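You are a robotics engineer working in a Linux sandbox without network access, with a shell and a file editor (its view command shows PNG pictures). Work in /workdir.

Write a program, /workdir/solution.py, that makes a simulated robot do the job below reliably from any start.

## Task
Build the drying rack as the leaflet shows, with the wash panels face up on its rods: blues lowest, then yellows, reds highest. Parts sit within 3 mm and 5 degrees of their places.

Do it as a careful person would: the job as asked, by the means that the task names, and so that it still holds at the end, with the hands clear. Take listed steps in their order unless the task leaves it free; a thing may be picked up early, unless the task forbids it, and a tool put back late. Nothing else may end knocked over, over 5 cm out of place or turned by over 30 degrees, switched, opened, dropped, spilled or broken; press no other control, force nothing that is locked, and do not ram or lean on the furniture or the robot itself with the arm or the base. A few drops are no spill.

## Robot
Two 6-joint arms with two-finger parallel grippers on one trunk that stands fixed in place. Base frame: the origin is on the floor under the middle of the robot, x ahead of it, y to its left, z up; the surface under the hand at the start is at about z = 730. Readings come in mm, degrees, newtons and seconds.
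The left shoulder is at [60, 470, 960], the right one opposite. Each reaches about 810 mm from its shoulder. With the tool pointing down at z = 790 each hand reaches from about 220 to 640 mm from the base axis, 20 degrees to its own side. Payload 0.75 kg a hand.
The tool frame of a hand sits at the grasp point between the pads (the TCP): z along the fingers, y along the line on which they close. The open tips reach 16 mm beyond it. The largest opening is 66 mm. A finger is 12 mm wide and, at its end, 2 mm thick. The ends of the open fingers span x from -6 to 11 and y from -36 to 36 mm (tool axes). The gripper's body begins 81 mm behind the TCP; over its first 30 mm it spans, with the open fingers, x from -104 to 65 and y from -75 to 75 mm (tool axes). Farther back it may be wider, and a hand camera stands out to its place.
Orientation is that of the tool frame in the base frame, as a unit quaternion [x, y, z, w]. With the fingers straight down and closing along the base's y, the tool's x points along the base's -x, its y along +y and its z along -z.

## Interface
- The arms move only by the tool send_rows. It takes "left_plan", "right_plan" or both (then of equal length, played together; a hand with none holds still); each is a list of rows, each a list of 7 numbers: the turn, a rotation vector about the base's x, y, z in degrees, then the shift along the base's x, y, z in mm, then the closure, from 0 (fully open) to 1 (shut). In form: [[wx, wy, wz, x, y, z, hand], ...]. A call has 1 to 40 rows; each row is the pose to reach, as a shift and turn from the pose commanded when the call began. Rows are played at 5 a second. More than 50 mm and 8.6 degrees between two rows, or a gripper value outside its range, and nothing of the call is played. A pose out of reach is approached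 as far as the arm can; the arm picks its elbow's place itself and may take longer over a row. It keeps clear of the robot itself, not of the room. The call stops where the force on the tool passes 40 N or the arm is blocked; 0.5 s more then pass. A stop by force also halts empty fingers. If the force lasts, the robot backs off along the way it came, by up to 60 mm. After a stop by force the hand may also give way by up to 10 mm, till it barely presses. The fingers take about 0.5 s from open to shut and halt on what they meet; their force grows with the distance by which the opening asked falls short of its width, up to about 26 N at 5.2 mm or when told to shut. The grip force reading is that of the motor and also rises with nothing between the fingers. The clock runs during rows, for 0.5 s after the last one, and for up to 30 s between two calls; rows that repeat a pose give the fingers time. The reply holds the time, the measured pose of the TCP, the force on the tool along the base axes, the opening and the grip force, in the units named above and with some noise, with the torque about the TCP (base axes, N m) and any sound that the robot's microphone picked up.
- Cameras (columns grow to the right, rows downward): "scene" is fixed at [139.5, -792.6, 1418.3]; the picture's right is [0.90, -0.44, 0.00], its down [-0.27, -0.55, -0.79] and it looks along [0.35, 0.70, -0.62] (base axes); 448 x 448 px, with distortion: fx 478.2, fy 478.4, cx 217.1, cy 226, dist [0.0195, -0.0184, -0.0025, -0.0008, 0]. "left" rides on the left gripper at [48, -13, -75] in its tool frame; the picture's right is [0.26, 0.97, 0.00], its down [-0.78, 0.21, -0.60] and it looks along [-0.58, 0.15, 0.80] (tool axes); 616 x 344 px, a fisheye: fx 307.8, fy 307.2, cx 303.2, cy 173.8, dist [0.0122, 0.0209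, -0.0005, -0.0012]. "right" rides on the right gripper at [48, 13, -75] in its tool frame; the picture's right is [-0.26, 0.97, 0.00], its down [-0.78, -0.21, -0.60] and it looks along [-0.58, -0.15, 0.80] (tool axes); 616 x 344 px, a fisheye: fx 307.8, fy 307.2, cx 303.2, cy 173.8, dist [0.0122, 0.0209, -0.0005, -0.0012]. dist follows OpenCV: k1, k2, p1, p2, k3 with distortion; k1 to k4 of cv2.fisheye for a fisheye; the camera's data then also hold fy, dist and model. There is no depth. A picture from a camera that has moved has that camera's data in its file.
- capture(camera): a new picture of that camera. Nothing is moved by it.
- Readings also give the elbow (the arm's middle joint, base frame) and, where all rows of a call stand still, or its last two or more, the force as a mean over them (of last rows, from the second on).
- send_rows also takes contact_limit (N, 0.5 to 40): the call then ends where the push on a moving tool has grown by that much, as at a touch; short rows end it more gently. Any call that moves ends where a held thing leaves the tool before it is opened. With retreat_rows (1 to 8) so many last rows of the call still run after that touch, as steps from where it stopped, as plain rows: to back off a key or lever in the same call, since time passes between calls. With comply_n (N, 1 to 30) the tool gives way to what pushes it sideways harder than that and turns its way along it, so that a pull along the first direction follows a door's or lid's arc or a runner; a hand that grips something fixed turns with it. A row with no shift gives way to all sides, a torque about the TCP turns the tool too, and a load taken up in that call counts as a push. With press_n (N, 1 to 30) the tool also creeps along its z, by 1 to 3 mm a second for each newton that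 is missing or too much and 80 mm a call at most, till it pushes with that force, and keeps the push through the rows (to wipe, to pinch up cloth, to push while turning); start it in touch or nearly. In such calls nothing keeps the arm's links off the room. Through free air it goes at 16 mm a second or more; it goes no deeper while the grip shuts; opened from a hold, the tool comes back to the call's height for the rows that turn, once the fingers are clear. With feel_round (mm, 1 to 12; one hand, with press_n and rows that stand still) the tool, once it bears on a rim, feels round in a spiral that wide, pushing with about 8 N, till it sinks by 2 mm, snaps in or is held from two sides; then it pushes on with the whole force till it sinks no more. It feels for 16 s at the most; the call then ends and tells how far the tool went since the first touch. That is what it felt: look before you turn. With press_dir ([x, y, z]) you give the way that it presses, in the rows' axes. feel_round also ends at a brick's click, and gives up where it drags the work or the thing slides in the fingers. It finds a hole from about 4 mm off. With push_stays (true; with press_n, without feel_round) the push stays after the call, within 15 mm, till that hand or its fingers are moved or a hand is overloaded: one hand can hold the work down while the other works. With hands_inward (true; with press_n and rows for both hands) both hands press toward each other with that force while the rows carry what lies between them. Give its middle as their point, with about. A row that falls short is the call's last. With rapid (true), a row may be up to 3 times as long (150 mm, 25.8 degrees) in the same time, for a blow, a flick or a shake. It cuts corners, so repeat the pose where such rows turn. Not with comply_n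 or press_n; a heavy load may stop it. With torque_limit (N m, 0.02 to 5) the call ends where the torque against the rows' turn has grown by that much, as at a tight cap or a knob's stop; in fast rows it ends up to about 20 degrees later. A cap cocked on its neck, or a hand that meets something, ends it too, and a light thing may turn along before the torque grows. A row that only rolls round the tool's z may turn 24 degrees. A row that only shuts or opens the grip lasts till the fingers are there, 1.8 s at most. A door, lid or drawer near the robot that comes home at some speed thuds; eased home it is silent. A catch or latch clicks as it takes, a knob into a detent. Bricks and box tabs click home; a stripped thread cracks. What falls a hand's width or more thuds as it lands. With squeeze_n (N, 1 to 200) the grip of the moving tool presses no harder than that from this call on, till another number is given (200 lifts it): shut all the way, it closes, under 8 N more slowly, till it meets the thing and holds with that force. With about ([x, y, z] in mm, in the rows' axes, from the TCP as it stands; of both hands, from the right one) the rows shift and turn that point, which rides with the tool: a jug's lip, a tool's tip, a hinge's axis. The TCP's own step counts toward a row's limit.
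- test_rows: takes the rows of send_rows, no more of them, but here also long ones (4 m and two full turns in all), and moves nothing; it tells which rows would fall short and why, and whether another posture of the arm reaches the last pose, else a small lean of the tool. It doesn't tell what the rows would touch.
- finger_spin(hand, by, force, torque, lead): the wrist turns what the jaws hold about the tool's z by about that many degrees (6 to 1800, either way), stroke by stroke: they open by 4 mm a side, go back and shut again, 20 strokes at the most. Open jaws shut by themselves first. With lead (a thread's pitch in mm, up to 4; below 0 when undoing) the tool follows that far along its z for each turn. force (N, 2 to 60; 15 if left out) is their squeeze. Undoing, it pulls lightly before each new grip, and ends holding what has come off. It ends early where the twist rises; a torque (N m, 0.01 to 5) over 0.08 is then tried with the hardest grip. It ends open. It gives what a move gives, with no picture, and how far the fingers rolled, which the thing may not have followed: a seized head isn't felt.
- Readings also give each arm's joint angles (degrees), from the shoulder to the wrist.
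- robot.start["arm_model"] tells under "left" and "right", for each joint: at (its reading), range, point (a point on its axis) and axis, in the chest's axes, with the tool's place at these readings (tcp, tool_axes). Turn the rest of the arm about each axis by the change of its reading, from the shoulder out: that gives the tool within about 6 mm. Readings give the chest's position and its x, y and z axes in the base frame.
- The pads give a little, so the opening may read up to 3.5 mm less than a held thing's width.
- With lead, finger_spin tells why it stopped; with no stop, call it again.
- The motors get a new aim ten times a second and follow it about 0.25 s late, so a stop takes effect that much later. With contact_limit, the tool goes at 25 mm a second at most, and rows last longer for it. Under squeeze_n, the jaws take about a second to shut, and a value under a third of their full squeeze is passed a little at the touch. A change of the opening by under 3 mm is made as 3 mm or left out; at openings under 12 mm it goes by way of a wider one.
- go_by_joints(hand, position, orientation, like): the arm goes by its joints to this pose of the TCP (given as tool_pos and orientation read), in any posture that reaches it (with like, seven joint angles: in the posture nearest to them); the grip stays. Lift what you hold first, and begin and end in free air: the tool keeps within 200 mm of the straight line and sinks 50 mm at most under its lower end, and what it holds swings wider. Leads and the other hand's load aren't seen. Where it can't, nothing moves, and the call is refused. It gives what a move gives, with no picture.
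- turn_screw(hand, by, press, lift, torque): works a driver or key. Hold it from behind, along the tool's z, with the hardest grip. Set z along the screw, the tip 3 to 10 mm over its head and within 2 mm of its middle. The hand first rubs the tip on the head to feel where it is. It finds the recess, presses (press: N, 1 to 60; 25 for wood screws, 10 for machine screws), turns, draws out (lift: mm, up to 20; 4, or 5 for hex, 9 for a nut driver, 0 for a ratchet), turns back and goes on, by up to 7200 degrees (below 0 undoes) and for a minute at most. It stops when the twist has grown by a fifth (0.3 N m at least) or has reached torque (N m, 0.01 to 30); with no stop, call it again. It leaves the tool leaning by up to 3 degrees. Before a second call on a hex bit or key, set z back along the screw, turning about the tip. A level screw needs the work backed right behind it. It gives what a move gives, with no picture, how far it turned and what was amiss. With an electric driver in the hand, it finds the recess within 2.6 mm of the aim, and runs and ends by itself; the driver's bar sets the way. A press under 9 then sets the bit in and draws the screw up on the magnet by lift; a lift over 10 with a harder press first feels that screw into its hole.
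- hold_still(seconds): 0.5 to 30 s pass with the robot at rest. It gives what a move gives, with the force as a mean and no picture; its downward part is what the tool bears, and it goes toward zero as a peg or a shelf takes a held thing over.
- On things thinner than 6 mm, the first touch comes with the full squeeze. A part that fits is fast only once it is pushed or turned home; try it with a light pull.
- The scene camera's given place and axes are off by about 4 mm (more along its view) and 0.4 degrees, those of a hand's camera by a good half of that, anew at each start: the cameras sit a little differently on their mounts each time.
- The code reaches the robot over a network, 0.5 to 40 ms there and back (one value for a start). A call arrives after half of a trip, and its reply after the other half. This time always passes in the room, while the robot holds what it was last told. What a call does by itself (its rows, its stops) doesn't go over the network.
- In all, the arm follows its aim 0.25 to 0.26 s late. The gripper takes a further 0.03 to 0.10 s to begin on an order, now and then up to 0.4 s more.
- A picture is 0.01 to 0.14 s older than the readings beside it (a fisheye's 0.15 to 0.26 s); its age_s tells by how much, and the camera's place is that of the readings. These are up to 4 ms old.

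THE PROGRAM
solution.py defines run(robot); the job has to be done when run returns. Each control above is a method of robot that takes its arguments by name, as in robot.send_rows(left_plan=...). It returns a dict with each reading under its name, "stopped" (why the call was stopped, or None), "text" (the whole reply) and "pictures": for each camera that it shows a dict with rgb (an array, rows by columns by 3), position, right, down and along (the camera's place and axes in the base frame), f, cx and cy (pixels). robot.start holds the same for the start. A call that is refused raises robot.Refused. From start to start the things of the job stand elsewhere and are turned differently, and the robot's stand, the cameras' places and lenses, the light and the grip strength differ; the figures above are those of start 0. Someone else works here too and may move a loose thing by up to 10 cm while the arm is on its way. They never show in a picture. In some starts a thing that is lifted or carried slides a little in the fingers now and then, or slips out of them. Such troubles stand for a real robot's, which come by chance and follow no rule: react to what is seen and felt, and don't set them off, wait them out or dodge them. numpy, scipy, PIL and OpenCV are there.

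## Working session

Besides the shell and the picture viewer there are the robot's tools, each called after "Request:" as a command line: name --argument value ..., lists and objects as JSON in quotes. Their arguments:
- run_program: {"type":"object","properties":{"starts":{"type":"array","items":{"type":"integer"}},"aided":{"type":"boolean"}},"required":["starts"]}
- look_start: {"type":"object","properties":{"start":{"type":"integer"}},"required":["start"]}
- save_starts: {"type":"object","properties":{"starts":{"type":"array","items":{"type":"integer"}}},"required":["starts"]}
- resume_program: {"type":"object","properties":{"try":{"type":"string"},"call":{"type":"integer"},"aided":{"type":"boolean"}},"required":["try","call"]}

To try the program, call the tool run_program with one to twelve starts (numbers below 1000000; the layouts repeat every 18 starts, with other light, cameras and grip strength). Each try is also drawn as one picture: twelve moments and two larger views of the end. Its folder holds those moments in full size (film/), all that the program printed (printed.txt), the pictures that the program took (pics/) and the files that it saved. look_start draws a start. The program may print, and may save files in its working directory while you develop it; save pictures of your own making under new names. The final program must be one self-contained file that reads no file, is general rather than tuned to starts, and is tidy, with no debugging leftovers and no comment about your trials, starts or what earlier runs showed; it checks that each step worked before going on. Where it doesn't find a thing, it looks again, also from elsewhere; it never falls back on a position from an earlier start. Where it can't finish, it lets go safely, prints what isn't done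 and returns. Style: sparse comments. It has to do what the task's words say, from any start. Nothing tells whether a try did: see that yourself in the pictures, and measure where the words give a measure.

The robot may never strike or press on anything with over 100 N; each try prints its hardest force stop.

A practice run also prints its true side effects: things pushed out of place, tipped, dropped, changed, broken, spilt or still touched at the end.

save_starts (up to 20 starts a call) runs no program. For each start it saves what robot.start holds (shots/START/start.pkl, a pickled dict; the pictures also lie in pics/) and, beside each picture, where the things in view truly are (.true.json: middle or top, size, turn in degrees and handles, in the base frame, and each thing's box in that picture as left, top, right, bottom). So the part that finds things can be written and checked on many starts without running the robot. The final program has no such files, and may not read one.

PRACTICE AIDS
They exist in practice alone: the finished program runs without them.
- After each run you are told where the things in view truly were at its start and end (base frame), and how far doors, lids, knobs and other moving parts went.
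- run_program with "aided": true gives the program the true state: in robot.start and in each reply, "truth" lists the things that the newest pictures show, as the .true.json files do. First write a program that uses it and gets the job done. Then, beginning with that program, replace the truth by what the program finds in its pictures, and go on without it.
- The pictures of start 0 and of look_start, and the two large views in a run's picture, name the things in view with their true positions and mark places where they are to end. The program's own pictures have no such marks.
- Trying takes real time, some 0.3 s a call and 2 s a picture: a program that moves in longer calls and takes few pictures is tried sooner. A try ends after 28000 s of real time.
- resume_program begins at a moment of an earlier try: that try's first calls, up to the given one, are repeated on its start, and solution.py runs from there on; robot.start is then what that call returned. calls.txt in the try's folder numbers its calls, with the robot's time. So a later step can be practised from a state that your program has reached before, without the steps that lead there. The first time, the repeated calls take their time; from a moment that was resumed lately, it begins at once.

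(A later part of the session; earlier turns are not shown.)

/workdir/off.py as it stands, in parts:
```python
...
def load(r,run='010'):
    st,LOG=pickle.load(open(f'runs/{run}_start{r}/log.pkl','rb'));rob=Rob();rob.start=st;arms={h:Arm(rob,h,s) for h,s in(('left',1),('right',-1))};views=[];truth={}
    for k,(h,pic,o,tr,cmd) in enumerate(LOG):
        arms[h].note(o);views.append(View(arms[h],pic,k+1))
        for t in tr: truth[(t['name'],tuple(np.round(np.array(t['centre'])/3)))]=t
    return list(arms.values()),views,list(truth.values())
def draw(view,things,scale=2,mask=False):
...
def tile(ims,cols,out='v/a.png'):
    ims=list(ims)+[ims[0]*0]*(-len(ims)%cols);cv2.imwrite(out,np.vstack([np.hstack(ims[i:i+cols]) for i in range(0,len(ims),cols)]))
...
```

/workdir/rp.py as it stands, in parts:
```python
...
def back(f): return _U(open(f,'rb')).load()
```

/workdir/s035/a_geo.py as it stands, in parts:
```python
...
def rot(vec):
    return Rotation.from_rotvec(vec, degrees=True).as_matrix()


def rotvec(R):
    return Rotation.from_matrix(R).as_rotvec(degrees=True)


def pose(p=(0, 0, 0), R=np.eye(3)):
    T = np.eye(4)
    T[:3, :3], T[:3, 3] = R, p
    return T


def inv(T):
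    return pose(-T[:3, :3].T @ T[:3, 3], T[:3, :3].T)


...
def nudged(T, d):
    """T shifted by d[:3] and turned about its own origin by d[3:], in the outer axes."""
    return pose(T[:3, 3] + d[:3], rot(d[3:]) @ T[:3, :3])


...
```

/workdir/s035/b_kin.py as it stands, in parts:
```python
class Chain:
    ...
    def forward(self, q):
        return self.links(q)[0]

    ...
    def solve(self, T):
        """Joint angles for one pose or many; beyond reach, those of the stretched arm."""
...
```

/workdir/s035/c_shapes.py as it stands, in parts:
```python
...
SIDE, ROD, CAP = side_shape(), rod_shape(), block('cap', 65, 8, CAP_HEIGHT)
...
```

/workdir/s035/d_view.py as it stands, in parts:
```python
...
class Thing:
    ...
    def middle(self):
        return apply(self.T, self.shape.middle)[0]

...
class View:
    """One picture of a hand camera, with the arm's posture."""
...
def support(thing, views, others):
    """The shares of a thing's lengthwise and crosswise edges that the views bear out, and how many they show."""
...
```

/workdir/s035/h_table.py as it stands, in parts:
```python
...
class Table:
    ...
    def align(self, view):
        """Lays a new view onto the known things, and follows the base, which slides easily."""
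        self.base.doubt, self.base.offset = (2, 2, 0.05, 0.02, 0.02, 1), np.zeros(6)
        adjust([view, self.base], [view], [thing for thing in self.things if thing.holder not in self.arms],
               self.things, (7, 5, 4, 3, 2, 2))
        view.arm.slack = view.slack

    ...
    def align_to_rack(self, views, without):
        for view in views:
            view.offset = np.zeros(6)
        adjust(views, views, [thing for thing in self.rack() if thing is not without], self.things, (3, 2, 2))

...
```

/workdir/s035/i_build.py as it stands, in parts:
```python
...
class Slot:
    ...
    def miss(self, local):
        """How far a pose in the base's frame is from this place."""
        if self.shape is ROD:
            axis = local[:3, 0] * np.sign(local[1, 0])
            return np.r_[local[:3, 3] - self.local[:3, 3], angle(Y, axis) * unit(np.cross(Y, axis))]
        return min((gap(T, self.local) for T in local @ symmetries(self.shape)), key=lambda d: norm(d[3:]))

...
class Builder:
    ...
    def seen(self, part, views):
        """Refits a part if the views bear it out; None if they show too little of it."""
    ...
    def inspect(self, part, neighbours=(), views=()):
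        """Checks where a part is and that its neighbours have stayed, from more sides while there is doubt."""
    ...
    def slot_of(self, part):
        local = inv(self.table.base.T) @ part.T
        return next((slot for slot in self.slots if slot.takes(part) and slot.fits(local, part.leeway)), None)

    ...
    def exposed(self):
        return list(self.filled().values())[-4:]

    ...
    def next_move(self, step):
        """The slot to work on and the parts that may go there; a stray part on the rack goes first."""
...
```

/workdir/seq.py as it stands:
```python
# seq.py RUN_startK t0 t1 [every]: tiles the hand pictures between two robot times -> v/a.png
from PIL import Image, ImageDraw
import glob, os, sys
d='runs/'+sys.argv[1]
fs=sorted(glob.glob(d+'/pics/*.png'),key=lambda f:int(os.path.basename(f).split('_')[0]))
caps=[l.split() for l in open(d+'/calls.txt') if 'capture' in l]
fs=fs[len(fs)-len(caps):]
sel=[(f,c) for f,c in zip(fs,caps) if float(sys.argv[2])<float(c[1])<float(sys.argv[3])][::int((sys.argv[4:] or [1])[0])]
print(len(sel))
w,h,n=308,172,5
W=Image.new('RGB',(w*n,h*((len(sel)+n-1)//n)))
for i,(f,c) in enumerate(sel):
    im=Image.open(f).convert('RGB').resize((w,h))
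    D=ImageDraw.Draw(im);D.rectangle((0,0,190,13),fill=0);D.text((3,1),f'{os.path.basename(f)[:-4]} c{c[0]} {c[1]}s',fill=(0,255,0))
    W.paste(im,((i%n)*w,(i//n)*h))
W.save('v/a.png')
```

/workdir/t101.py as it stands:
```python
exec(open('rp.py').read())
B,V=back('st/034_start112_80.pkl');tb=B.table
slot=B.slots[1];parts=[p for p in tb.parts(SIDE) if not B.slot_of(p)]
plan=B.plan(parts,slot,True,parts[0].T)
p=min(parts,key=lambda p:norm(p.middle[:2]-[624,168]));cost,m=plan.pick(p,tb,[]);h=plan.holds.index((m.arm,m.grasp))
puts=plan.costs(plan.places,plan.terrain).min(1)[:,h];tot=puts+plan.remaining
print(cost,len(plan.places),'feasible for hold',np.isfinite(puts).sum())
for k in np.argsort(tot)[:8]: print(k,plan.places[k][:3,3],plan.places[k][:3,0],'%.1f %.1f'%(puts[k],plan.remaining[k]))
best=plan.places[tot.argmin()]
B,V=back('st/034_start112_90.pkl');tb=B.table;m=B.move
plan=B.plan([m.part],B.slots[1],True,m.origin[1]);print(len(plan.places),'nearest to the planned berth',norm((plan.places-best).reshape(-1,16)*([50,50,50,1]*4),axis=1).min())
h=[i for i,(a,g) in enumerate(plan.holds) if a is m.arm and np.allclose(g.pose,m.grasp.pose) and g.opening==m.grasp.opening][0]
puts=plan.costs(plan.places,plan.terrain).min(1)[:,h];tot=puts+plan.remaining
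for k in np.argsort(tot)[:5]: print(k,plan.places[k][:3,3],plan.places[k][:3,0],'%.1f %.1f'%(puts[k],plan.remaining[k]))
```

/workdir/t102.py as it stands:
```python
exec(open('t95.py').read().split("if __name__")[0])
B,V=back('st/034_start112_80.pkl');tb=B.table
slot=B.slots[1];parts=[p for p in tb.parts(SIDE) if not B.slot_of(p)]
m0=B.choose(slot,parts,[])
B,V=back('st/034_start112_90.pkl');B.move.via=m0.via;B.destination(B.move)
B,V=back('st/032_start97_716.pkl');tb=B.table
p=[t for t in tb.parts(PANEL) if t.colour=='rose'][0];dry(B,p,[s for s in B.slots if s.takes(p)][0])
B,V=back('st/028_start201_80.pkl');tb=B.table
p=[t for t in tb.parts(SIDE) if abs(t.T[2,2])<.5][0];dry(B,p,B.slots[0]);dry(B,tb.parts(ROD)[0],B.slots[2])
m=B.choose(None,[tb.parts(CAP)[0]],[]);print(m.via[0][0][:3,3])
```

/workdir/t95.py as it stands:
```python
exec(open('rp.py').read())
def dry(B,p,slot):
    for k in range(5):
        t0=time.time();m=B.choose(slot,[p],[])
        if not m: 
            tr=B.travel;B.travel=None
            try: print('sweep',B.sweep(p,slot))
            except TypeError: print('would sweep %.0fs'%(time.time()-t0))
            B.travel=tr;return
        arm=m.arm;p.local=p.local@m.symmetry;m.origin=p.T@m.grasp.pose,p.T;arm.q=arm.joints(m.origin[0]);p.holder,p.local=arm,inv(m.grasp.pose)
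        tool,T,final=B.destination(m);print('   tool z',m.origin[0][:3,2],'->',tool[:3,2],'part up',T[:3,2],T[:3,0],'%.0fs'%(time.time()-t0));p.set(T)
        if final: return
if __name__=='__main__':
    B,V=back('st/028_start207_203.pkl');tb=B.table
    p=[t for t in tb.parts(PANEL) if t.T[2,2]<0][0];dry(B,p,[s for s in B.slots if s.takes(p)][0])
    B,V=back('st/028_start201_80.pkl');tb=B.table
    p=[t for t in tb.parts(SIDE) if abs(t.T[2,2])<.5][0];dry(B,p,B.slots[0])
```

```bash
cd /workdir; cat t82.py; sed -n 1,58p s/f_arm.py; sed -n 12,23p s/h_table.py; sed -n 1,200p s/d_view.py
```

```text
# [PATCH=p028.txt] t82.py RUN_start call [views] : replay up to a call and keep the builder
exec(open('rp.py').read())
if os.environ.get('PATCH'): exec(open(os.environ['PATCH']).read())
B=replay(sys.argv[1],int(sys.argv[2]))
for a in B.arms: a.__dict__.pop('load_base',0)
keep((B,VIEWS[-int(sys.argv[3]) if len(sys.argv)>3 else -6:]),f'st/{sys.argv[1]}_{sys.argv[2]}.pkl')
# ---------------------------------------------------------------- the arms

WIDE = 66.0
LAG = np.array([0.25, 0.55, 0.45, 0.15, 0.2, 0.15])
SWING = np.array([1.0, 2.5, 2.0, 1.2, 1.2, 1.2])


class Halted(Exception):
    """A move was stopped before its end."""

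    def __init__(self, arm, reason):
        super().__init__(reason)
        self.arm = arm


class Arm:
    """One arm. All poses are true ones: the readings as corrected by the pictures."""

    def __init__(self, robot, name, side):
        self.robot, self.name, self.side = robot, name, side
        self.chain = Chain(robot.start['arm_model'][name], robot.start['chest position'])
        # Errors of the six joints, of the shoulder's place and of the camera's mount.
        self.error, self.offset = np.zeros(15), np.zeros(15)
        self.doubt = np.repeat([1, 2.5, 4, 2, 0.25], [3, 3, 2, 4, 3])
        self.slack, self.blur, self.asked, self.overrun = np.zeros(6), 3.0, WIDE, 0.3
        self.load = None
        self.note(robot.start)
        self.restart()

    def note(self, reply):
        R = Rotation.from_quat(reply[self.name + '_orientation']).as_matrix()
        self.q = self.chain.solve(pose(reply[self.name + '_tool_pos'], R))
        self.opening = reply[self.name + '_opening']

    def nudge(self, d):
        self.error = self.error + d

    def calibrated(self, q):
        return shifted(self.chain.forward(q + self.error[:6]), self.error[6:9])

    def mount_error(self):
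        return pose(self.error[9:12], rot(self.error[12:]))

    def pose_at(self, q):
        return nudged(self.calibrated(q), self.slack)

    @property
    def T(self):
        return self.pose_at(self.q)

    @property
    def meant(self):
        return self.pose_at(self.goal)

    def joints(self, T):
        T = shifted(T, -self.slack[:3] - self.error[6:9])
        T[..., :3, :3] = rot(-self.slack[3:]) @ T[..., :3, :3]
        return self.chain.solve(T) - self.error[:6]
class Table:
    """The things on the table, as the hand cameras have shown them."""

    def __init__(self, arms):
        self.arms, self.things, self.fixtures, self.stands = arms, [], [Thing(BODY, pose())], []
        self.mat = self.base = None
        self.pictures = 0

    def picture(self, arm):
        self.pictures += 1
        return View(arm, arm.robot.capture(camera=arm.name)['pictures'][arm.name], self.pictures)

# ---------------------------------------------------------------- pictures

# Doubt about a pose: along and about x, y and z, or else as six nudges.
LEVEL, RESTING, IN_NOTCH = (3, 3, 0.05, 0.05, 0.05, 3), (2, 2, 0.4, 0.3, 0.3, 1.5), (0.3, 0.01, 0.1, 0.05, 0.05, 0.1)
FREE = (4, 4, 3, 3, 3, 3)
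# How far from its slot a part may seem to lie, so that it truly is within 3 mm.
LEEWAY = {SIDE: 2.5, CAP: 2.5, PANEL: 2.5, ROD: 2.1}


class Thing:
    """Something on the table, on the base or in a hand, whose pose the pictures refine."""

    def __init__(self, shape, T, doubt=LEVEL):
        self.shape, self.local, self.doubt = shape, T, doubt
        self.offset = np.zeros(6)
        self.holder = self.colour = None
        self.since, self.tries, self.leeway = 0, 0, LEEWAY.get(shape)

    @property
    def T(self):
        return self.holder.T @ self.local if self.holder else self.local

    @property
    def middle(self):
        return apply(self.T, self.shape.middle)[0]

    def set(self, T, holder=None):
        self.local, self.holder, self.offset = inv(holder.T) @ T if holder else T, holder, np.zeros(6)

    def nudge(self, d):
        self.local = nudged(self.local, d)


class View:
    """One picture of a hand camera, with the arm's posture."""

    def __init__(self, arm, picture, number):
        self.arm, self.q, self.number = arm, arm.q, number
        self.f, self.c = np.array([picture['f'], picture['fy']]), np.array([picture['cx'], picture['cy']])
        self.dist = picture['dist']
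        axes = rot(rotvec(np.stack([picture['right'], picture['down'], picture['along']], 1)))
        self.mount = inv(arm.chain.forward(self.q)) @ pose(picture['position'], axes)
        self.slack, self.offset, self.doubt = np.zeros(6), np.zeros(6), np.repeat([0.4, 0.12], 3)
        image = cv2.GaussianBlur(picture['rgb'].astype(np.float32), (0, 0), 0.8)
        self.image = (image * 256).astype(np.uint16)
        self.size = np.array(image.shape[1::-1])
        self.clear = np.ones(image.shape[:2], np.uint8)
        lens = inv(self.mount @ arm.mount_error())
        fingers = finger_points(arm.opening, 3, grow=arm.blur)
        fingers[..., 1] += np.sign(fingers[..., 1]) * 0.16 * np.maximum(fingers[..., 0] - 10, 0)
        for finger in fingers:
            for piece in np.concatenate([finger[1:], finger[:-1]], 1):
                seen = apply(lens, piece)
                if seen[:, 2].max() > 0:
                    cv2.fillConvexPoly(self.clear, cv2.convexHull(self.project(seen).astype(np.int32)), 0)

    def nudge(self, d):
        self.slack = self.slack + d

    def tool(self):
        return nudged(self.arm.calibrated(self.q), self.slack)

    def camera(self):
        return self.tool() @ self.mount @ self.arm.mount_error()

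    def project(self, P):
        r = np.hypot(P[..., 0], P[..., 1]) + 1e-9
        a = np.arctan2(r, P[..., 2])
        b, k = np.minimum(a * a, 2.5), self.dist
        return P[..., :2] * (a * (1 + b * (k[0] + b * (k[1] + b * (k[2] + b * k[3])))) / r)[..., None] * self.f + self.c

    def rays(self, uv):
        flat = cv2.fisheye.undistortPoints(((uv - self.c) / self.f).reshape(1, -1, 2), np.eye(3), np.array(self.dist[:4]))
        return unit(np.insert(flat.reshape(uv.shape), 2, 1, axis=-1))

    def pixel(self, uv):
        u = np.clip(uv + 0.5, 0, self.size - 1).astype(np.intp)
        return u[..., 1], u[..., 0]

    def shows(self, uv):
        return ((uv > 2) & (uv < self.size - 3)).all(-1) & (self.clear[self.pixel(uv)] > 0)

    def sample(self, uv):
        uv = uv.astype(np.float32)
        return cv2.remap(self.image, uv, None, cv2.INTER_LINEAR, borderMode=cv2.BORDER_REPLICATE).astype(np.float32) / 256

    def match(self, uv, normal, reach, tone, greed):
        """Distance along each normal to the likeliest edge (NaN for none); a tone asks for a light or dark inside."""
        step = max(0.5, reach / 10)
        s = np.arange(-reach - 2 * step, reach + 2.01 * step, step)
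        line = uv[:, None] + normal[:, None] * s[:, None]
        profile = sum(self.sample(line + k * normal[:, None, ::-1] * [1, -1]) for k in (-1.5, 0, 1.5)) / 3
        change = profile[:, 2:] - profile[:, :-2]
        slope = norm(change, axis=2) * (tone[:, None] * change.sum(2) <= 0)
        before, here, after = slope[:, :-2], slope[:, 1:-1], slope[:, 2:]
        peak = (here >= before) & (here > after) & (here > 2 + 0.02 * profile[:, 2:-2].max(2))
        peak &= self.shows(line[:, 2:-2])
        score = peak * here ** greed * np.exp(-(s[2:-2] / reach) ** 2)
        best = np.arange(len(uv)), score.argmax(1)
        bend = np.minimum(before[best] - 2 * here[best] + after[best], -1e-6)
        distance = s[2:-2][best[1]] + step * (before[best] - after[best]) / (2 * bend)
        return np.where(score[best] > 0, distance, np.nan)


class Edges:
    """The edges of a thing that a view should show."""

    def __init__(self, view, thing, others, top_only=False):
        self.view, self.thing = view, thing
        camera, T = view.camera(), placed(thing, view)
        eye, lens = camera[:3, 3], inv(camera)
        point, tangent, out = thing.shape.top if top_only else thing.shape.outline(apply(inv(T), eye)[0])
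        point, tangent, out = apply(T, point), tangent @ T[:3, :3].T, out @ T[:3, :3].T
        keep = view.shows(view.project(apply(lens, point)))
        blockers = {thing, *others} if thing.shape is SIDE else {*others} - {thing}
        keep[keep] = ~hidden(view, eye, point[keep], blockers)
        self.point, seen = point[keep], apply(lens, point[keep])
        self.uv = view.project(seen)
        self.flow = np.stack([view.project(seen + 0.1 * axis) - self.uv for axis in camera[:3, :3]], 2) * 10
        self.normal = unit(np.einsum('nij,nj->ni', self.flow, tangent[keep]))[:, ::-1] * [1, -1]
        self.pull = np.einsum('ni,nij->nj', self.normal, self.flow)
        # Close to the lens, distances count in larger units than pixels.
        scale = np.where((self.pull * out[keep]).sum(1) < 0, -1, 1) * np.maximum(norm(self.pull, axis=1) / 2.8, 1)
        self.normal, self.pull = self.normal * scale[:, None], self.pull / scale[:, None]
        self.lengthwise = np.abs(tangent[keep] @ T[:3, 0]) > 0.9
        self.slop = thing.shape.slop * norm(self.pull, axis=1) * self.lengthwise
        self.tone, self.greed = np.full(len(self), thing.shape.tone * top_only), 1.0 if top_only else 0.5
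        if thing.shape is PANEL:
            self.tone = -np.sign((self.pull * (toward_margin(apply(inv(T), self.point)) @ T[:3, :3].T)).sum(1))

    def __len__(self):
        return len(self.point)

    def match(self, reach):
        return self.view.match(self.uv, self.normal, reach + self.slop.mean(), self.tone, self.greed)

    def hits(self):
        return np.abs(self.match(2.5)) < 1.1 + self.slop if len(self) else np.zeros(0, bool)

    def jacobian(self, origin):
        """Pixels along the normals for a nudge of the thing about the origin."""
        return np.c_[self.pull, np.radians(np.cross(self.point - origin, self.pull))]


def placed(thing, view):
    return view.tool() @ thing.local if view and thing.holder is view.arm else thing.T


def hidden(view, eye, points, things):
    covered = np.zeros(len(points), bool)
    rays = points - eye
    length = (rays * rays).sum(1)
    for thing in things:
        if view and thing.since > view.number:
            continue
        T = placed(thing, view)
        middle = T[:3, :3] @ thing.shape.middle + T[:3, 3] - eye
        share = np.clip(rays @ middle / length, 0, 1)
        near = np.flatnonzero(norm(rays * share[:, None] - middle, axis=1) < thing.shape.radius)
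        if len(near):
            inset = np.array([1, -1])[:, None] * (0.2 if thing.shape is not MAT else 1.5)
            cuts = (thing.shape.body + inset - (eye - T[:3, 3]) @ T[:3, :3]) / (rays[near] @ T[:3, :3] + 1e-9)[:, None, None]
            enter, leave = cuts.min(2).max(2), cuts.max(2).min(2)
            covered[near] |= ((enter < leave) & (enter < 1) & (leave > 0)).any(1)
    return covered


def in_sight(view, thing):
    camera = view.camera()
    middle = apply(inv(camera) @ placed(thing, view), thing.shape.middle)[0]
    distance = norm(middle)
    return (thing.since <= view.number and distance < 330 + thing.shape.radius
            and (distance < thing.shape.radius or angle(middle, Z) < 66 + np.degrees(np.arcsin(thing.shape.radius / distance))))


def adjust(unknowns, views, things, others, reaches):
    """Fits the unknowns (arms, views, things) to the things' edges in the views, with a narrowing reach in pixels."""
    pairs = [(view, thing) for view in views for thing in things if in_sight(view, thing)]
    spread = block_diag(*[u.doubt if np.ndim(u.doubt) == 2 else np.diag(u.doubt) for u in unknowns])
    prior = np.linalg.inv(spread.T @ spread)
    ends = np.cumsum([len(u.offset) for u in unknowns])
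    slot = {u: np.arange(end - len(u.offset), end) for u, end in zip(unknowns, ends)}
    for reach in reaches:
        information, push = prior.copy(), -prior @ np.concatenate([u.offset for u in unknowns])
        for view, thing in pairs:
            edges = Edges(view, thing, others, top_only=reach > 6 and thing.shape.tone != 0)
            blocks = [(slot[u], J) for u, J in sensitivities(edges) if u in slot] if len(edges) > 5 else []
            if not blocks:
                continue
            distance = edges.match(reach)
            good, scale = np.isfinite(distance), max(0.6, reach / 4) + edges.slop
            group = edges.lengthwise[good].astype(int)
            weight = 1 / (scale ** 2 + distance ** 2)[good] / (1 + np.bincount(group, minlength=2)[group] / 20)
            index, J = np.concatenate([b[0] for b in blocks]), np.hstack([b[1][good] for b in blocks])
            information[np.ix_(index, index)] += (J.T * weight) @ J
            push[index] += (J.T * weight) @ distance[good]
        step = np.linalg.solve(information, push)
        for u in unknowns:
            u.nudge(step[slot[u]])
            u.offset = u.offset + step[slot[u]]
```

```bash
cd /workdir && export OMP_NUM_THREADS=1 && cat rp.py | head -60; python t82.py 040_start125 196 2>&1 | tail -3; ls st | grep 040; sed -n 200,260p s/d_view.py; grep -n "def on_pegs" -A8 s/*.py; grep -n "^def fit(" -A22 s/*.py;  grep -n "^def evidence" -A12 s/*.py
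```

```text
# replay a recorded run offline: B=replay('011_start0',upto=call)
exec(open('off.py').read())
class Done(BaseException): pass
class Replay:
    class Refused(Exception): pass
    def __init__(s,d,upto):
        s.d='runs/'+d;s.start,s.rec=pickle.load(open(s.d+'/rec.pkl','rb'));s.i=0;s.upto=min(upto,len(s.rec))
        s.pics=[f for f in sorted(glob.glob(s.d+'/pics/*.png'),key=lambda f:int(os.path.basename(f).split('_')[0])) if not os.path.basename(f).startswith('000')]
    def __getattr__(s,n):
        def f(**k):
            if s.i>=s.upto: raise Done
            if n=='capture':
                while s.i<s.upto-1 and s.rec[s.i][0]!=n: s.i+=1;print('skip call',s.i)
            elif s.rec[s.i][0]=='capture':
                print('extra call',s.i);return [o for m,_,o in s.rec[:s.i] if m!='capture'][-1]
            m,_,o=s.rec[s.i];s.i+=1
            if m=='capture':
                j=sum(r[0]=='capture' for r in s.rec[:s.i])-1
                o=dict(o,pictures={c:dict(p,rgb=cv2.imread(s.pics[j])[:,:,::-1]) for c,p in o['pictures'].items()})
            return o
        return f
VIEWS=[]
def replay(d,upto=10**9,show=10**9):
    global log,ROB
    ROB=Replay(d,upto);B=Builder(ROB)
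    def log(*a):
        if ROB.i>=show: print(ROB.i,*[('%.1f'%x if isinstance(x,(float,np.floating)) else x) for x in a])
    try: B.build()
    except (Done,Stuck,Halted) as e: print('ended',repr(e))
    return B
def state(n):
    view,S=[x for x in VIEWS if x[0].number==n][0];out=[]
    for t,l,h in S:
        c=Thing(t.shape,l);c.holder=h if isinstance(h,Arm) else None
        if isinstance(h,Thing): c.local=[x[1] for x in S if x[0] is h][0]@l
        out.append(c)
    return view,out
def show(ns,cols=3,scale=1,marks=True):
    tile([draw(state(n)[0],state(n)[1] if marks else [],scale) for n in ns],cols)
class _P(pickle.Pickler):
    def persistent_id(s,o): return ('S',o.name) if isinstance(o,Shape) else ('R','') if isinstance(o,Replay) else None
class _U(pickle.Unpickler):
    def persistent_load(s,p): return SH[p[1]] if p[0]=='S' else None
def keep(o,f): _P(open(f,'wb')).dump(o)
def back(f): return _U(open(f,'rb')).load()
ended Done()
040_start125_196.pkl
            u.offset = u.offset + step[slot[u]]


def sensitivities(edges):
    view, thing, arm = edges.view, edges.thing, edges.view.arm
    tool, camera = view.tool(), view.camera()
    own = edges.jacobian(placed(thing, view)[:3, 3])
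    if thing.holder is arm:
        return [(thing, own @ np.kron(np.eye(2), tool[:3, :3]))]
    hand = -edges.jacobian(tool[:3, 3])
    joints = hand @ arm.chain.jacobian(view.q + arm.error[:6], tool[:3, 3] - arm.error[6:9])
    mount = -edges.jacobian(camera[:3, 3]) @ np.kron(np.eye(2), camera[:3, :3])
    blocks = [(view, hand), (arm, np.c_[joints, hand[:, :3], mount])]
    if thing.holder:
        below = thing.holder.T
        return blocks + [(thing, own @ np.kron(np.eye(2), below[:3, :3])), (thing.holder, edges.jacobian(below[:3, 3]))]
    return blocks + [(thing, own)]


def support(thing, views, others):
    """The shares of a thing's lengthwise and crosswise edges that the views bear out, and how many they show."""
    hits, counts = np.zeros(2), np.zeros(2)
    for edges in (Edges(view, thing, others) for view in views if in_sight(view, thing)):
        hit = edges.hits()
        hits += hit[edges.lengthwise].sum(), hit[~edges.lengthwise].sum()
        counts += edges.lengthwise.sum(), (~edges.lengthwise).sum()
    return (hits / thing.shape.contrast + 1) / (counts + 2), counts


def evidence(thing, views, others):
    """How much of the pictures speaks for a pose; edges that fall on each other count once."""
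    total = 0
    for edges in (Edges(view, thing, others) for view in views if in_sight(view, thing)):
        cells, hit = (edges.uv // 5) @ [1, 1000], edges.hits()
        total += len(set(cells[hit])) - 0.5 * len(set(cells[~hit]))
    return total


s/e_find.py:178:def on_pegs(T):
s/e_find.py-179-    """Starts for a side or a cap that has missed the pegs under it, with both ends or with one."""
s/e_find.py-180-    return ([shifted(T, Z * PEG_HEIGHT + T[:3, 0] * miss) for miss in (0, -3.5, 3.5)]
s/e_find.py-181-            + [raised(T, PEG_HEIGHT - 4) @ pose(R=rot(Y * pitch)) for pitch in (-4.5, 4.5)])
s/e_find.py-182-
s/e_find.py-183-
s/e_find.py-184-def rod_offset(T, views, others):
s/e_find.py-185-    """How far a rod lies along its axis from T, by where its gleam ends; None if no view shows an end squarely."""
s/e_find.py-186-    shifts, total, weights = span(-12, 12, 0.25), 0, 0
s/e_find.py:166:def fit(thing, starts, doubt, views, others, reaches=(6, 4, 3, 2)):
s/e_find.py-167-    """Fits a thing from each of the starts (in its holder's frame) and keeps the best, the first at a tie."""
s/e_find.py-168-    results = []
s/e_find.py-169-    for start in starts:
s/e_find.py-170-        thing.local, thing.offset, thing.doubt = start, np.zeros(6), doubt
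s/e_find.py-171-        adjust([thing], views, [thing], others, reaches)
s/e_find.py-172-        score = evidence(thing, views, others) if len(starts) > 1 else 0
s/e_find.py-173-        results.append((score + (0.1 * abs(score) + 2) * (not results), thing.local))
s/e_find.py-174-    thing.local, thing.offset = max(results, key=lambda result: result[0])[1], np.zeros(6)
s/e_find.py-175-    return support(thing, views, others)[0]
s/e_find.py-176-
s/e_find.py-177-
s/e_find.py-178-def on_pegs(T):
s/e_find.py-179-    """Starts for a side or a cap that has missed the pegs under it, with both ends or with one."""
s/e_find.py-180-    return ([shifted(T, Z * PEG_HEIGHT + T[:3, 0] * miss) for miss in (0, -3.5, 3.5)]
s/e_find.py-181-            + [raised(T, PEG_HEIGHT - 4) @ pose(R=rot(Y * pitch)) for pitch in (-4.5, 4.5)])
s/e_find.py-182-
s/e_find.py-183-
s/e_find.py-184-def rod_offset(T, views, others):
s/e_find.py-185-    """How far a rod lies along its axis from T, by where its gleam ends; None if no view shows an end squarely."""
s/e_find.py-186-    shifts, total, weights = span(-12, 12, 0.25), 0, 0
s/e_find.py-187-    for view, end in itertools.product(views, (-1, 1)):
s/e_find.py-188-        camera = view.camera()
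s/d_view.py:229:def evidence(thing, views, others):
s/d_view.py-230-    """How much of the pictures speaks for a pose; edges that fall on each other count once."""
s/d_view.py-231-    total = 0
s/d_view.py-232-    for edges in (Edges(view, thing, others) for view in views if in_sight(view, thing)):
s/d_view.py-233-        cells, hit = (edges.uv // 5) @ [1, 1000], edges.hits()
s/d_view.py-234-        total += len(set(cells[hit])) - 0.5 * len(set(cells[~hit]))
s/d_view.py-235-    return total
s/d_view.py-236-
s/d_view.py-237-
```

```bash
cd /workdir && export OMP_NUM_THREADS=1 && cat > t100.py <<'E'
# the pictures of a final-build try through inspect(), from a logged run's state
exec(open('rp.py').read())
import json
def log(*a): print(*[('%.1f'%x if isinstance(x,(float,np.floating)) else x) for x in a])
B,vs=back('st/040_start125_196.pkl');tb=B.table
B0,vs0=back('st/040_start125_196.pkl')
mounts={v.arm.name:v.mount for v,_ in vs}
print(mounts.keys())
import pickle
start,rec=pickle.load(open('runs/040_start125/rec.pkl','rb'))
for a in B.arms:
    p=start['pictures'][a.name];R=Rotation.from_quat(start[a.name+'_orientation']).as_matrix()
    q=a.chain.solve(pose(start[a.name+'_tool_pos'],R))
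    mounts[a.name]=inv(a.chain.forward(q))@pose(p['position'],rot(rotvec(np.stack([p['right'],p['down'],p['along']],1))))
def view(name):
    p=json.load(open(f'runs/035_start125/pics/{name}.json'));p['rgb']=cv2.imread(f'runs/035_start125/pics/{name}.png')[:,:,::-1]
    a=[a for a in B.arms if a.name in name][0]
    cam=pose(p['position'],rot(rotvec(np.stack([p['right'],p['down'],p['along']],1))))
    a.q=a.chain.solve(cam@inv(mounts[a.name]));a.opening=66
    tb.pictures+=1;v=View(a,p,tb.pictures);tb.align(v);VS.append(v)
    log('look',name,v.slack,tb.base.offset,*['%s%d/%d' % (t.shape.name[0], 100 * s @ c / c.sum(), c.sum()) for t in tb.things for s, c in [support(t, [v], tb.things)] if c.sum() > 20])
    return [v]
VS=[];names=iter(['195_left','199_right','201_right','205_left','207_left','210_right'])
B.look_at=lambda *a:view(next(names))
print([(t.shape.name,t.local[:3,3]) for t in tb.things if t.holder is tb.base])
rod=[t for t in tb.things if t.holder is tb.base and t.shape is ROD][0]
B.inspect(rod,[t for t in B.exposed() if t is not rod])
print([(t.shape.name,str(B.slot_of(t))) for t in tb.things if t.holder is tb.base])
tile([draw(v,tb.things,1) for v in VS],2)
E
python t100.py
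```

```text
dict_keys(['right', 'left'])
[('side', array([  0.7, -89.9,  17.5])), ('rod', array([28. ,  0. , 47.5])), ('side', array([ 0.3, 90.3, 17.5]))]
look 195_left [-0.3  0.2 -0.4  0.   0.  -0.1] [-0.6  1.3 -0.  -0.   0.   0. ] m90/27 b94/52 s80/184 s92/109 r92/38 s82/47 s79/131 s11/124
look 199_right [-0.4 -0.4 -0.2 -0.1  0.  -0.1] [ 0.1 -0.8  0.   0.   0.  -0.6] m96/26 b89/95 p93/41 p81/143 p97/178 s85/137 r79/51
  seen rod True [125.3 129.1] [52. 35.] [-0.  -1.8  0.  -0.  -0.   0. ] [28.  -1.7 47.5]
  seen side True [81.6 77.4] [85. 51.] [-0.8  0.1  0.  -0.1  0.1  0.2] [-0.5 90.4 17.5]
  seen side True [89.5 83.6] [93. 59.] [-0.   0.1  0.1  0.  -0.   0.2] [  0.6 -89.9  17.6]
look 201_right [ 0.  -0.1  0.3 -0.  -0.  -0. ] [ 0.   0.  -0.   0.  -0.   0.2] m71/26 b96/51 p70/71 p81/187 s64/103 c94/54 c95/43 r131/92 r108/55
look 205_left [-0.7  0.2  0.5 -0.2  0.1 -0.1] [ 0.2 -0.7 -0.   0.   0.   0.1] m84/48 b97/33 p88/169 p67/187 s85/103 c93/25 r126/78
  seen rod True [125.9 124.7] [163.  57.] [ 0.   0.5 -0.   0.   0.   0. ] [28.  -1.3 47.5]
[('side', 'the right side, 18 mm up'), ('rod', 'the far rod, 48 mm up'), ('side', 'the left side, 18 mm up')]
```

```bash
cd /workdir && export OMP_NUM_THREADS=1 && python seq.py 035_start125 268 368 && cat >> t100.py <<'E'
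if len(sys.argv)>1:
    rng=np.random.default_rng(0);log0=log
    for trial in range(14):
        log=lambda *a:None
        B,vs=back('st/040_start125_196.pkl');tb=B.table
        tb.things=[t for t in tb.things if not (t.shape is SIDE and not t.holder and t.middle[1]<200)]
        sides=[t for t in tb.things if t.holder is tb.base and t.shape is SIDE]
        for t in sides: t.local=nudged(t.local,rng.normal(size=6)*[1.3,.7,0,0,0,.6])
        tb.base.local=nudged(tb.base.local,rng.normal(size=6)*[1,1,0,0,0,.4])
        for a in B.arms: a.slack=rng.normal(size=6)*[.5,.5,.5,.1,.1,.1]
        VS=[];vv=view('195_left')+view('199_right');rod=[t for t in tb.things if t.holder is tb.base and t.shape is ROD][0]
        tb.align_to_rack(vv,rod);B.seen(rod,vv)
        print(trial,*[(B.seen(t,vv),bool(B.slot_of(t)),(100*support(t,vv,tb.things)[0]).round(),t.local[:3,3].round(1)) for t in sides])
E
python t100.py 1 | tail -14 | sed 's/array//g'
```

```text
15
0 (True, True, ([91., 83.]), ([  0.7, -90. ,  17.6])) (True, True, ([80., 83.]), ([-0.9, 90.7, 17.7]))
1 (True, True, ([88., 82.]), ([ -0.4, -90. ,  17.5])) (True, True, ([83., 85.]), ([-0.7, 90.3, 17.3]))
2 (True, True, ([91., 79.]), ([ -0.1, -89.9,  17.9])) (True, True, ([80., 87.]), ([-0.8, 91. , 17.5]))
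3 (True, True, ([90., 84.]), ([  0.3, -89.2,  17.6])) (True, True, ([87., 80.]), ([-0.7, 90.6, 17.3]))
4 (True, True, ([88., 84.]), ([  1.5, -89.4,  17.4])) (True, True, ([80., 83.]), ([-0.9, 90.5, 17.5]))
5 (True, True, ([92., 84.]), ([  0.3, -89.7,  17.4])) (True, True, ([82., 77.]), ([-0.3, 90.3, 17.5]))
6 (True, True, ([88., 80.]), ([  0.1, -89.9,  18. ])) (True, True, ([77., 79.]), ([-0.5, 90.7, 17.9]))
7 (True, True, ([91., 83.]), ([  0.9, -88.5,  17.5])) (True, True, ([82., 77.]), ([-0.8, 90.9, 17.5]))
8 (True, True, ([91., 80.]), ([  0.7, -89.3,  18.1])) (True, True, ([78., 78.]), ([-0.5, 91.7, 17.7]))
9 (True, True, ([91., 84.]), ([  0.7, -89.5,  17.6])) (True, True, ([79., 81.]), ([-0.4, 90.1, 17.6]))
10 (True, True, ([90., 84.]), ([  1.8, -89.6,  17.5])) (True, True, ([78., 85.]), ([-0.3, 90.1, 17.6]))
11 (True, True, ([91., 83.]), ([  1. , -90.5,  17.6])) (True, True, ([80., 83.]), ([-1.1, 89.8, 17.5]))
12 (True, True, ([90., 82.]), ([ -0.8, -88.8,  17.4])) (True, True, ([81., 84.]), ([ 0. , 90.6, 17.4]))
13 (True, True, ([92., 84.]), ([  1.7, -90.1,  17.4])) (True, True, ([78., 83.]), ([-0.9, 89.8, 17.5]))
```

View /workdir/v/a.png

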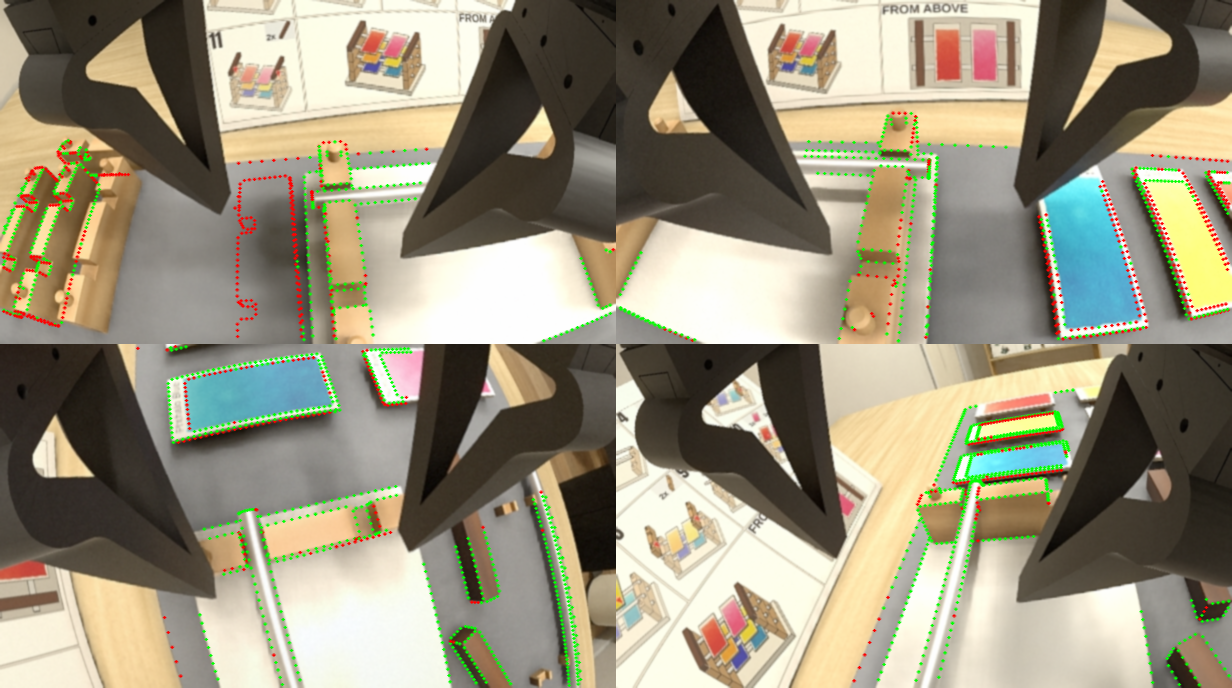

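```bash
cd /workdir && export OMP_NUM_THREADS=1 && python seq.py 035_start125 255 368
```

```text
18
```

View /workdir/v/a.png

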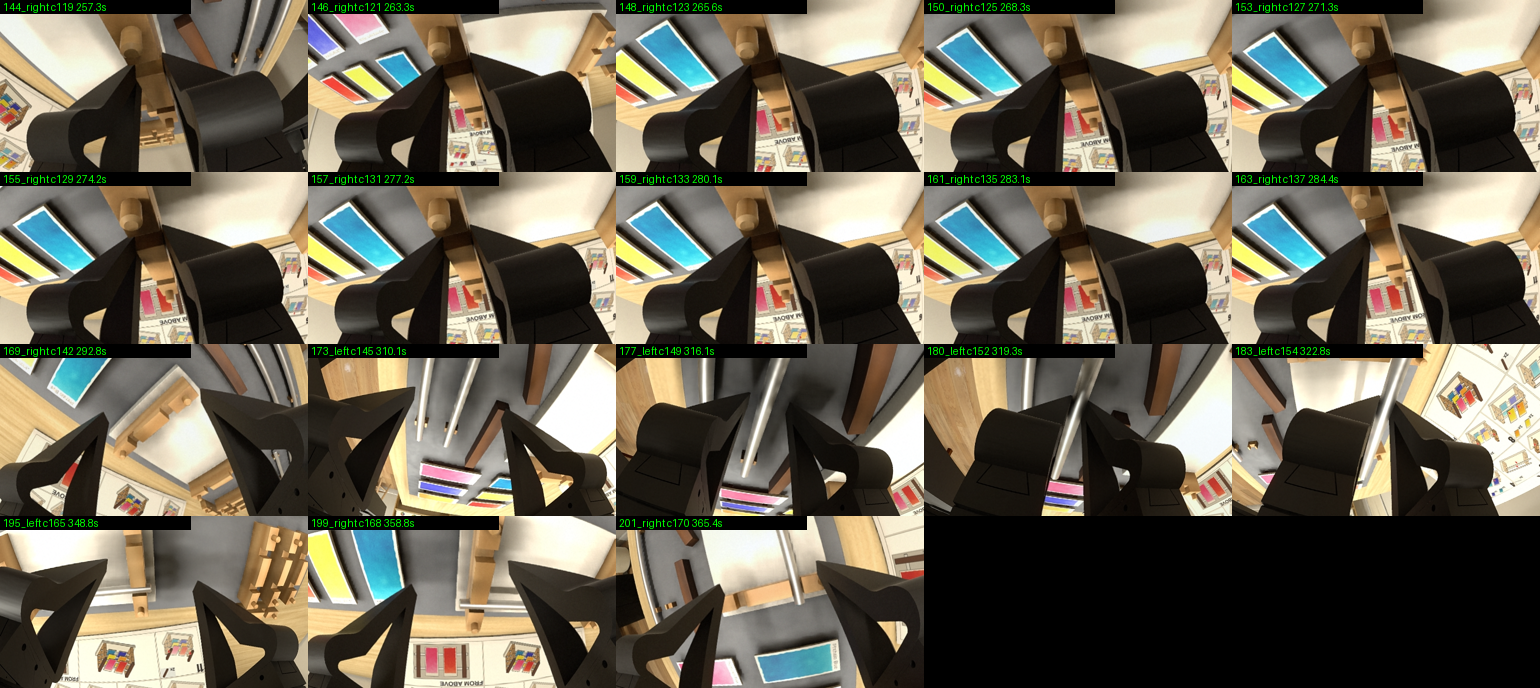

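```bash
cd /workdir && export OMP_NUM_THREADS=1 && sed '/^VS=\[\];names/,$d' t100.py > t101.py && cat >> t101.py <<'E'
rng=np.random.default_rng(1);log=lambda *a:None
for trial in range(16):
    B,vs=back('st/040_start125_196.pkl');tb=B.table;VS=[]
    tb.things=[t for t in tb.things if not (t.shape is SIDE and not t.holder and t.middle[1]<200)]
    sides=[t for t in tb.things if t.holder is tb.base and t.shape is SIDE]
    rod=[t for t in tb.things if t.holder is tb.base and t.shape is ROD][0];tb.things.remove(rod)
    sides[0].local=nudged(sides[0].local,rng.normal(size=6)*[1,1,0,0,0,.5])
    tb.base.local=nudged(tb.base.local,rng.normal(size=6)*[1.2,1.2,0,0,0,.5])
    for a in B.arms: a.error=a.error+rng.normal(size=15)*np.repeat([.03,.3,.3,.08],[6,3,3,3])
    out=[]
    def rep(t,vv): v=B.seen(t,vv);out.append(f"{v} {bool(B.slot_of(t))} {(100*support(t,vv,tb.things)[0]).round()} {B.slots[1].miss(t.local).round(1)}")
    vv=view('169_right');tb.align_to_rack(vv,sides[0]);rep(sides[0],vv);B.seen(sides[1],vv)
    B.next_move(B.steps[1]);view('173_left');tb.things.append(rod)
    vv=view('195_left')+view('199_right');tb.align_to_rack(vv,rod);B.seen(rod,vv);B.seen(sides[1],vv);rep(sides[0],vv)
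    vv+=view('201_right');tb.align_to_rack(vv,sides[0]);rep(sides[0],vv)
    print(trial,*out,sep=' | ')
E
python t101.py | sed 's/  */ /g' | cut -c1-230
```

```text
dict_keys(['right', 'left'])
0 | True True [91. 88.] [ 0.6 0.2 0.1 0.1 0. -0.1] | True True [90. 83.] [ 0.5 0.2 0.1 0. -0. 0.1] | True True [76. 83.] [ 0.3 0.1 0.4 0.1 -0.1 0.1]
1 | True True [91. 89.] [ 0.4 -0.1 0.1 0.1 0. -0.1] | True True [90. 84.] [ 0.4 0. 0.1 0.1 -0. 0.1] | True True [77. 81.] [ 0.2 0. 0.4 0.1 -0. 0.1]
2 | True True [91. 86.] [1. 0.2 0. 0.1 0. 0. ] | True True [93. 83.] [ 0.9 0.2 0. -0. -0.1 0.2] | True True [75. 83.] [ 0.3 0.1 0.5 0. -0. 0.3]
3 | True True [91. 88.] [-0.3 0.1 0.1 0.1 -0. -0.3] | True True [90. 82.] [-0.2 0.2 0. 0. -0. -0.1] | True True [77. 89.] [-0. 0.1 0.3 0.1 -0.1 -0. ]
4 | True True [92. 88.] [ 0. 0. 0.1 0.1 0. -0.2] | True True [91. 84.] [ 0.1 0.1 0. 0. -0. -0. ] | True True [75. 84.] [-0. 0.1 0.3 0. 0. -0. ]
5 | True True [91. 88.] [ 0.5 0. 0.1 0.1 0. -0.1] | True True [90. 84.] [ 0.4 0.1 0.1 0. -0. 0.1] | True True [76. 84.] [ 0.2 0.1 0.4 0.1 -0.1 0.1]
6 | True True [92. 88.] [ 0.6 -0.1 0.1 0.1 0. -0. ] | True True [92. 84.] [ 0.6 0. 0.1 0.1 -0. 0.2] | True True [78. 82.] [ 0.2 0. 0.5 0.1 -0. 0.2]
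7 | True True [91. 88.] [ 0.4 0.1 0.1 0.1 0. -0.1] | True True [91. 84.] [ 0.4 0.2 0.1 0. -0. 0.1] | True True [75. 83.] [ 0.1 0.1 0.5 0.1 -0.1 0.1]
8 | True True [91. 86.] [ 0.7 0.4 0.1 0. 0. -0.1] | True True [90. 84.] [ 0.7 0.4 0.1 -0. -0.1 0.1] | True True [77. 83.] [ 0.4 0.2 0.5 0. -0.1 0.1]
9 | True True [91. 88.] [-0.1 0.1 0.1 0.1 0. -0.3] | True True [91. 84.] [-0. 0.2 0. 0.1 -0. -0.1] | True True [77. 85.] [ 0.1 0.1 0.4 0.1 -0.1 0. ]
10 | True True [92. 88.] [ 0.3 0.1 0.1 0.1 0. -0.2] | True True [90. 84.] [ 0.3 0.1 0. 0. -0. 0. ] | True True [74. 81.] [ 0.2 0.1 0.5 0.1 -0.1 0.1]
11 | True True [90. 88.] [1.6 0.2 0. 0.1 0. 0.2] | True True [92. 82.] [ 1.6 0.2 -0. -0. -0.1 0.4] | True True [74. 82.] [ 0.7 0.1 0.5 -0. -0.1 0.4]
12 | True True [91. 86.] [-0.3 0.3 0.2 0. 0. -0.4] | True True [89. 84.] [-0.2 0.3 0. 0. -0. -0.2] | True True [78. 88.] [-0.1 0.2 0.4 0. -0.1 -0.1]
13 | True True [91. 90.] [ 1. 3.5 -0.2 -0. 0. -0.3] | True True [91. 85.] [ 1. 3.6 0. 0. -0.1 0.1] | True True [81. 83.] [ 0.7 3.8 0.3 0.1 -0.2 0.3]
14 | True True [92. 88.] [-0.2 0.1 0.2 0.1 -0. -0.4] | True True [89. 84.] [-0.1 0.2 0. 0. -0. -0.1] | True True [75. 88.] [-0.1 0.1 0.4 0.1 -0.1 -0. ]
15 | True True [91. 86.] [-0.2 0.6 0.1 0. -0. -0.4] | True True [92. 84.] [-0.1 0.5 0. -0. -0.1 -0.2] | True True [78. 81.] [ 0.1 0.3 0.3 -0.1 -0.2 -0.1]
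```

```bash
cd /workdir && export OMP_NUM_THREADS=1 && python - <<'E'
import re,glob,numpy as np
ys=[]
for f in sorted(glob.glob('runs/0[23][2467]_start*/log.txt')):
    if int(f[5:8])<24: continue
    for l in open(f):
        if ' seen side True' in l or ' seen cap True' in l:
            v=[float(x) for x in re.findall(r'\[(.*?)\]',l)[-1].split()]
            if v[2]<200 and abs(v[0])<10:
                ys.append((abs(v[1])-90,v[0]))
                if abs(ys[-1][0])>2 or abs(v[0])>3.3: print(f[5:17],l.strip()[:130])
ys=np.array(ys);print(len(ys),ys.std(0),np.percentile(np.abs(ys),[90,99,99.9],axis=0))
E
sed -e 's/^    out=\[\]/    out=[]\n    if trial!=13: continue\n    log=log1;print("base",gap(tb.base.T,B0.table.base.T),"side",sides[0].local[:3,3])/' -e 's/^rng=np.random.default_rng(1);/rng=np.random.default_rng(1);log1=log;/' t101.py > t102.py; echo '    print("base",gap(tb.base.T,B0.table.base.T),[t.local[:3,3] for t in sides],rod.local[:3,3]);tile([draw(v,tb.things,1) for v in VS[:1]+VS[2:]],2)' >> t102.py; python t102.py | sed 's/  */ /g' | cut -c1-200
```

```text
024_start63/ 297   seen side True [55.9 81.8] [32.  9.] [ 1.5 -6.7 -0.1  0.  -0.   0.1] [ 1.4 83.2 53.4]
027_start86/ 546   seen side True [62.3 77.5] [59. 38.] [-1.7 -2.9  0.2 -0.   0.1 -0.1] [-1.4 87.5 53.7]
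032_start99/ 643   seen side True [64.7 83.3] [32. 10.] [-0.8  2.8 -0.1 -0.   0.1 -1.1] [-1.8 93.4 89.4]
1886 [0.39620926 0.58798805] [[0.7    1.1   ]
 [1.1    1.9   ]
 [2.6035 2.846 ]]
dict_keys(['right', 'left'])
base [-0.9 -1.8 0. 0. 0. 0.1] side [ 1.1 -91. 17.5]
look 169_right [-0.2 -0.2 -1. -0.2 0.3 -0.2] [-1.2 -1.2 0. 0. -0. -0.2] m80/63 b70/95 p97/139 p77/67 s44/184 c98/53 r130/48 s83/98
 seen side True [90.7 89.8] [95. 86.] [-0.1 4.5 -0.2 -0. 0. -0. ] [ 1. -86.5 17.3]
 seen side True [89.7 87.5] [56. 38.] [ 0.1 0.8 -0.1 0.1 0.1 -0.1] [ 0.5 91.1 17.4]
look 173_left [-1.4 -0.8 -0.3 -0.2 0.1 -0. ] [1.4 0.4 0. 0. 0. 0. ] m96/44 b91/55 p83/187 p80/58 p84/187 c96/54 c95/103 r111/80 s77/23
look 195_left [-0.1 -0.8 -0.7 -0.2 0. -0.1] [-0.1 0. 0. -0. -0. 0.1] m87/28 b67/51 s80/184 s94/109 s81/51 s16/132 r97/49
look 199_right [-0.6 -0.8 0.2 0.1 0.2 -0.2] [ 0.1 0. -0. -0. -0. -0.6] m96/26 b69/96 p93/40 p79/143 p96/178 s77/135 r71/53
 seen rod True [127.9 103. ] [53. 35.] [-0.1 2.2 -0. 0. -0. -0. ] [27.9 2.2 47.5]
 seen side True [79.5 72.2] [86. 52.] [-1. 3.3 0.3 -0. 0.2 0.1] [-0.5 94.4 17.8]
 seen side True [90.5 85. ] [93. 58.] [-0. 0.1 0. 0. -0.1 0.4] [ 1. -86.4 17.5]
look 201_right [-0.4 -0.6 -0. -0.2 0. -0.2] [ 0.3 -0.5 -0. 0. -0. -0. ] m77/25 b52/51 p70/71 p79/187 s65/103 c94/54 c95/43 r131/92 r122/55
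 seen side True [81.4 83.2] [154. 99.] [-0.3 0.2 0.3 0. -0. 0.1] [ 0.7 -86.2 17.8]
13 | True True [91. 90.] [ 1. 3.5 -0.2 -0. 0. -0.3] | True True [91. 85.] [ 1. 3.6 0. 0. -0.1 0.1] | True True [81. 83.] [ 0.7 3.8 0.3 0.1 -0.2 0.3]
base [-0.4 -3. 0. 0. -0. -0.5] [array([ 0.7, -86.2, 17.8]), array([-0.5, 94.4, 17.8])] [27.9 2.2 47.5]
```

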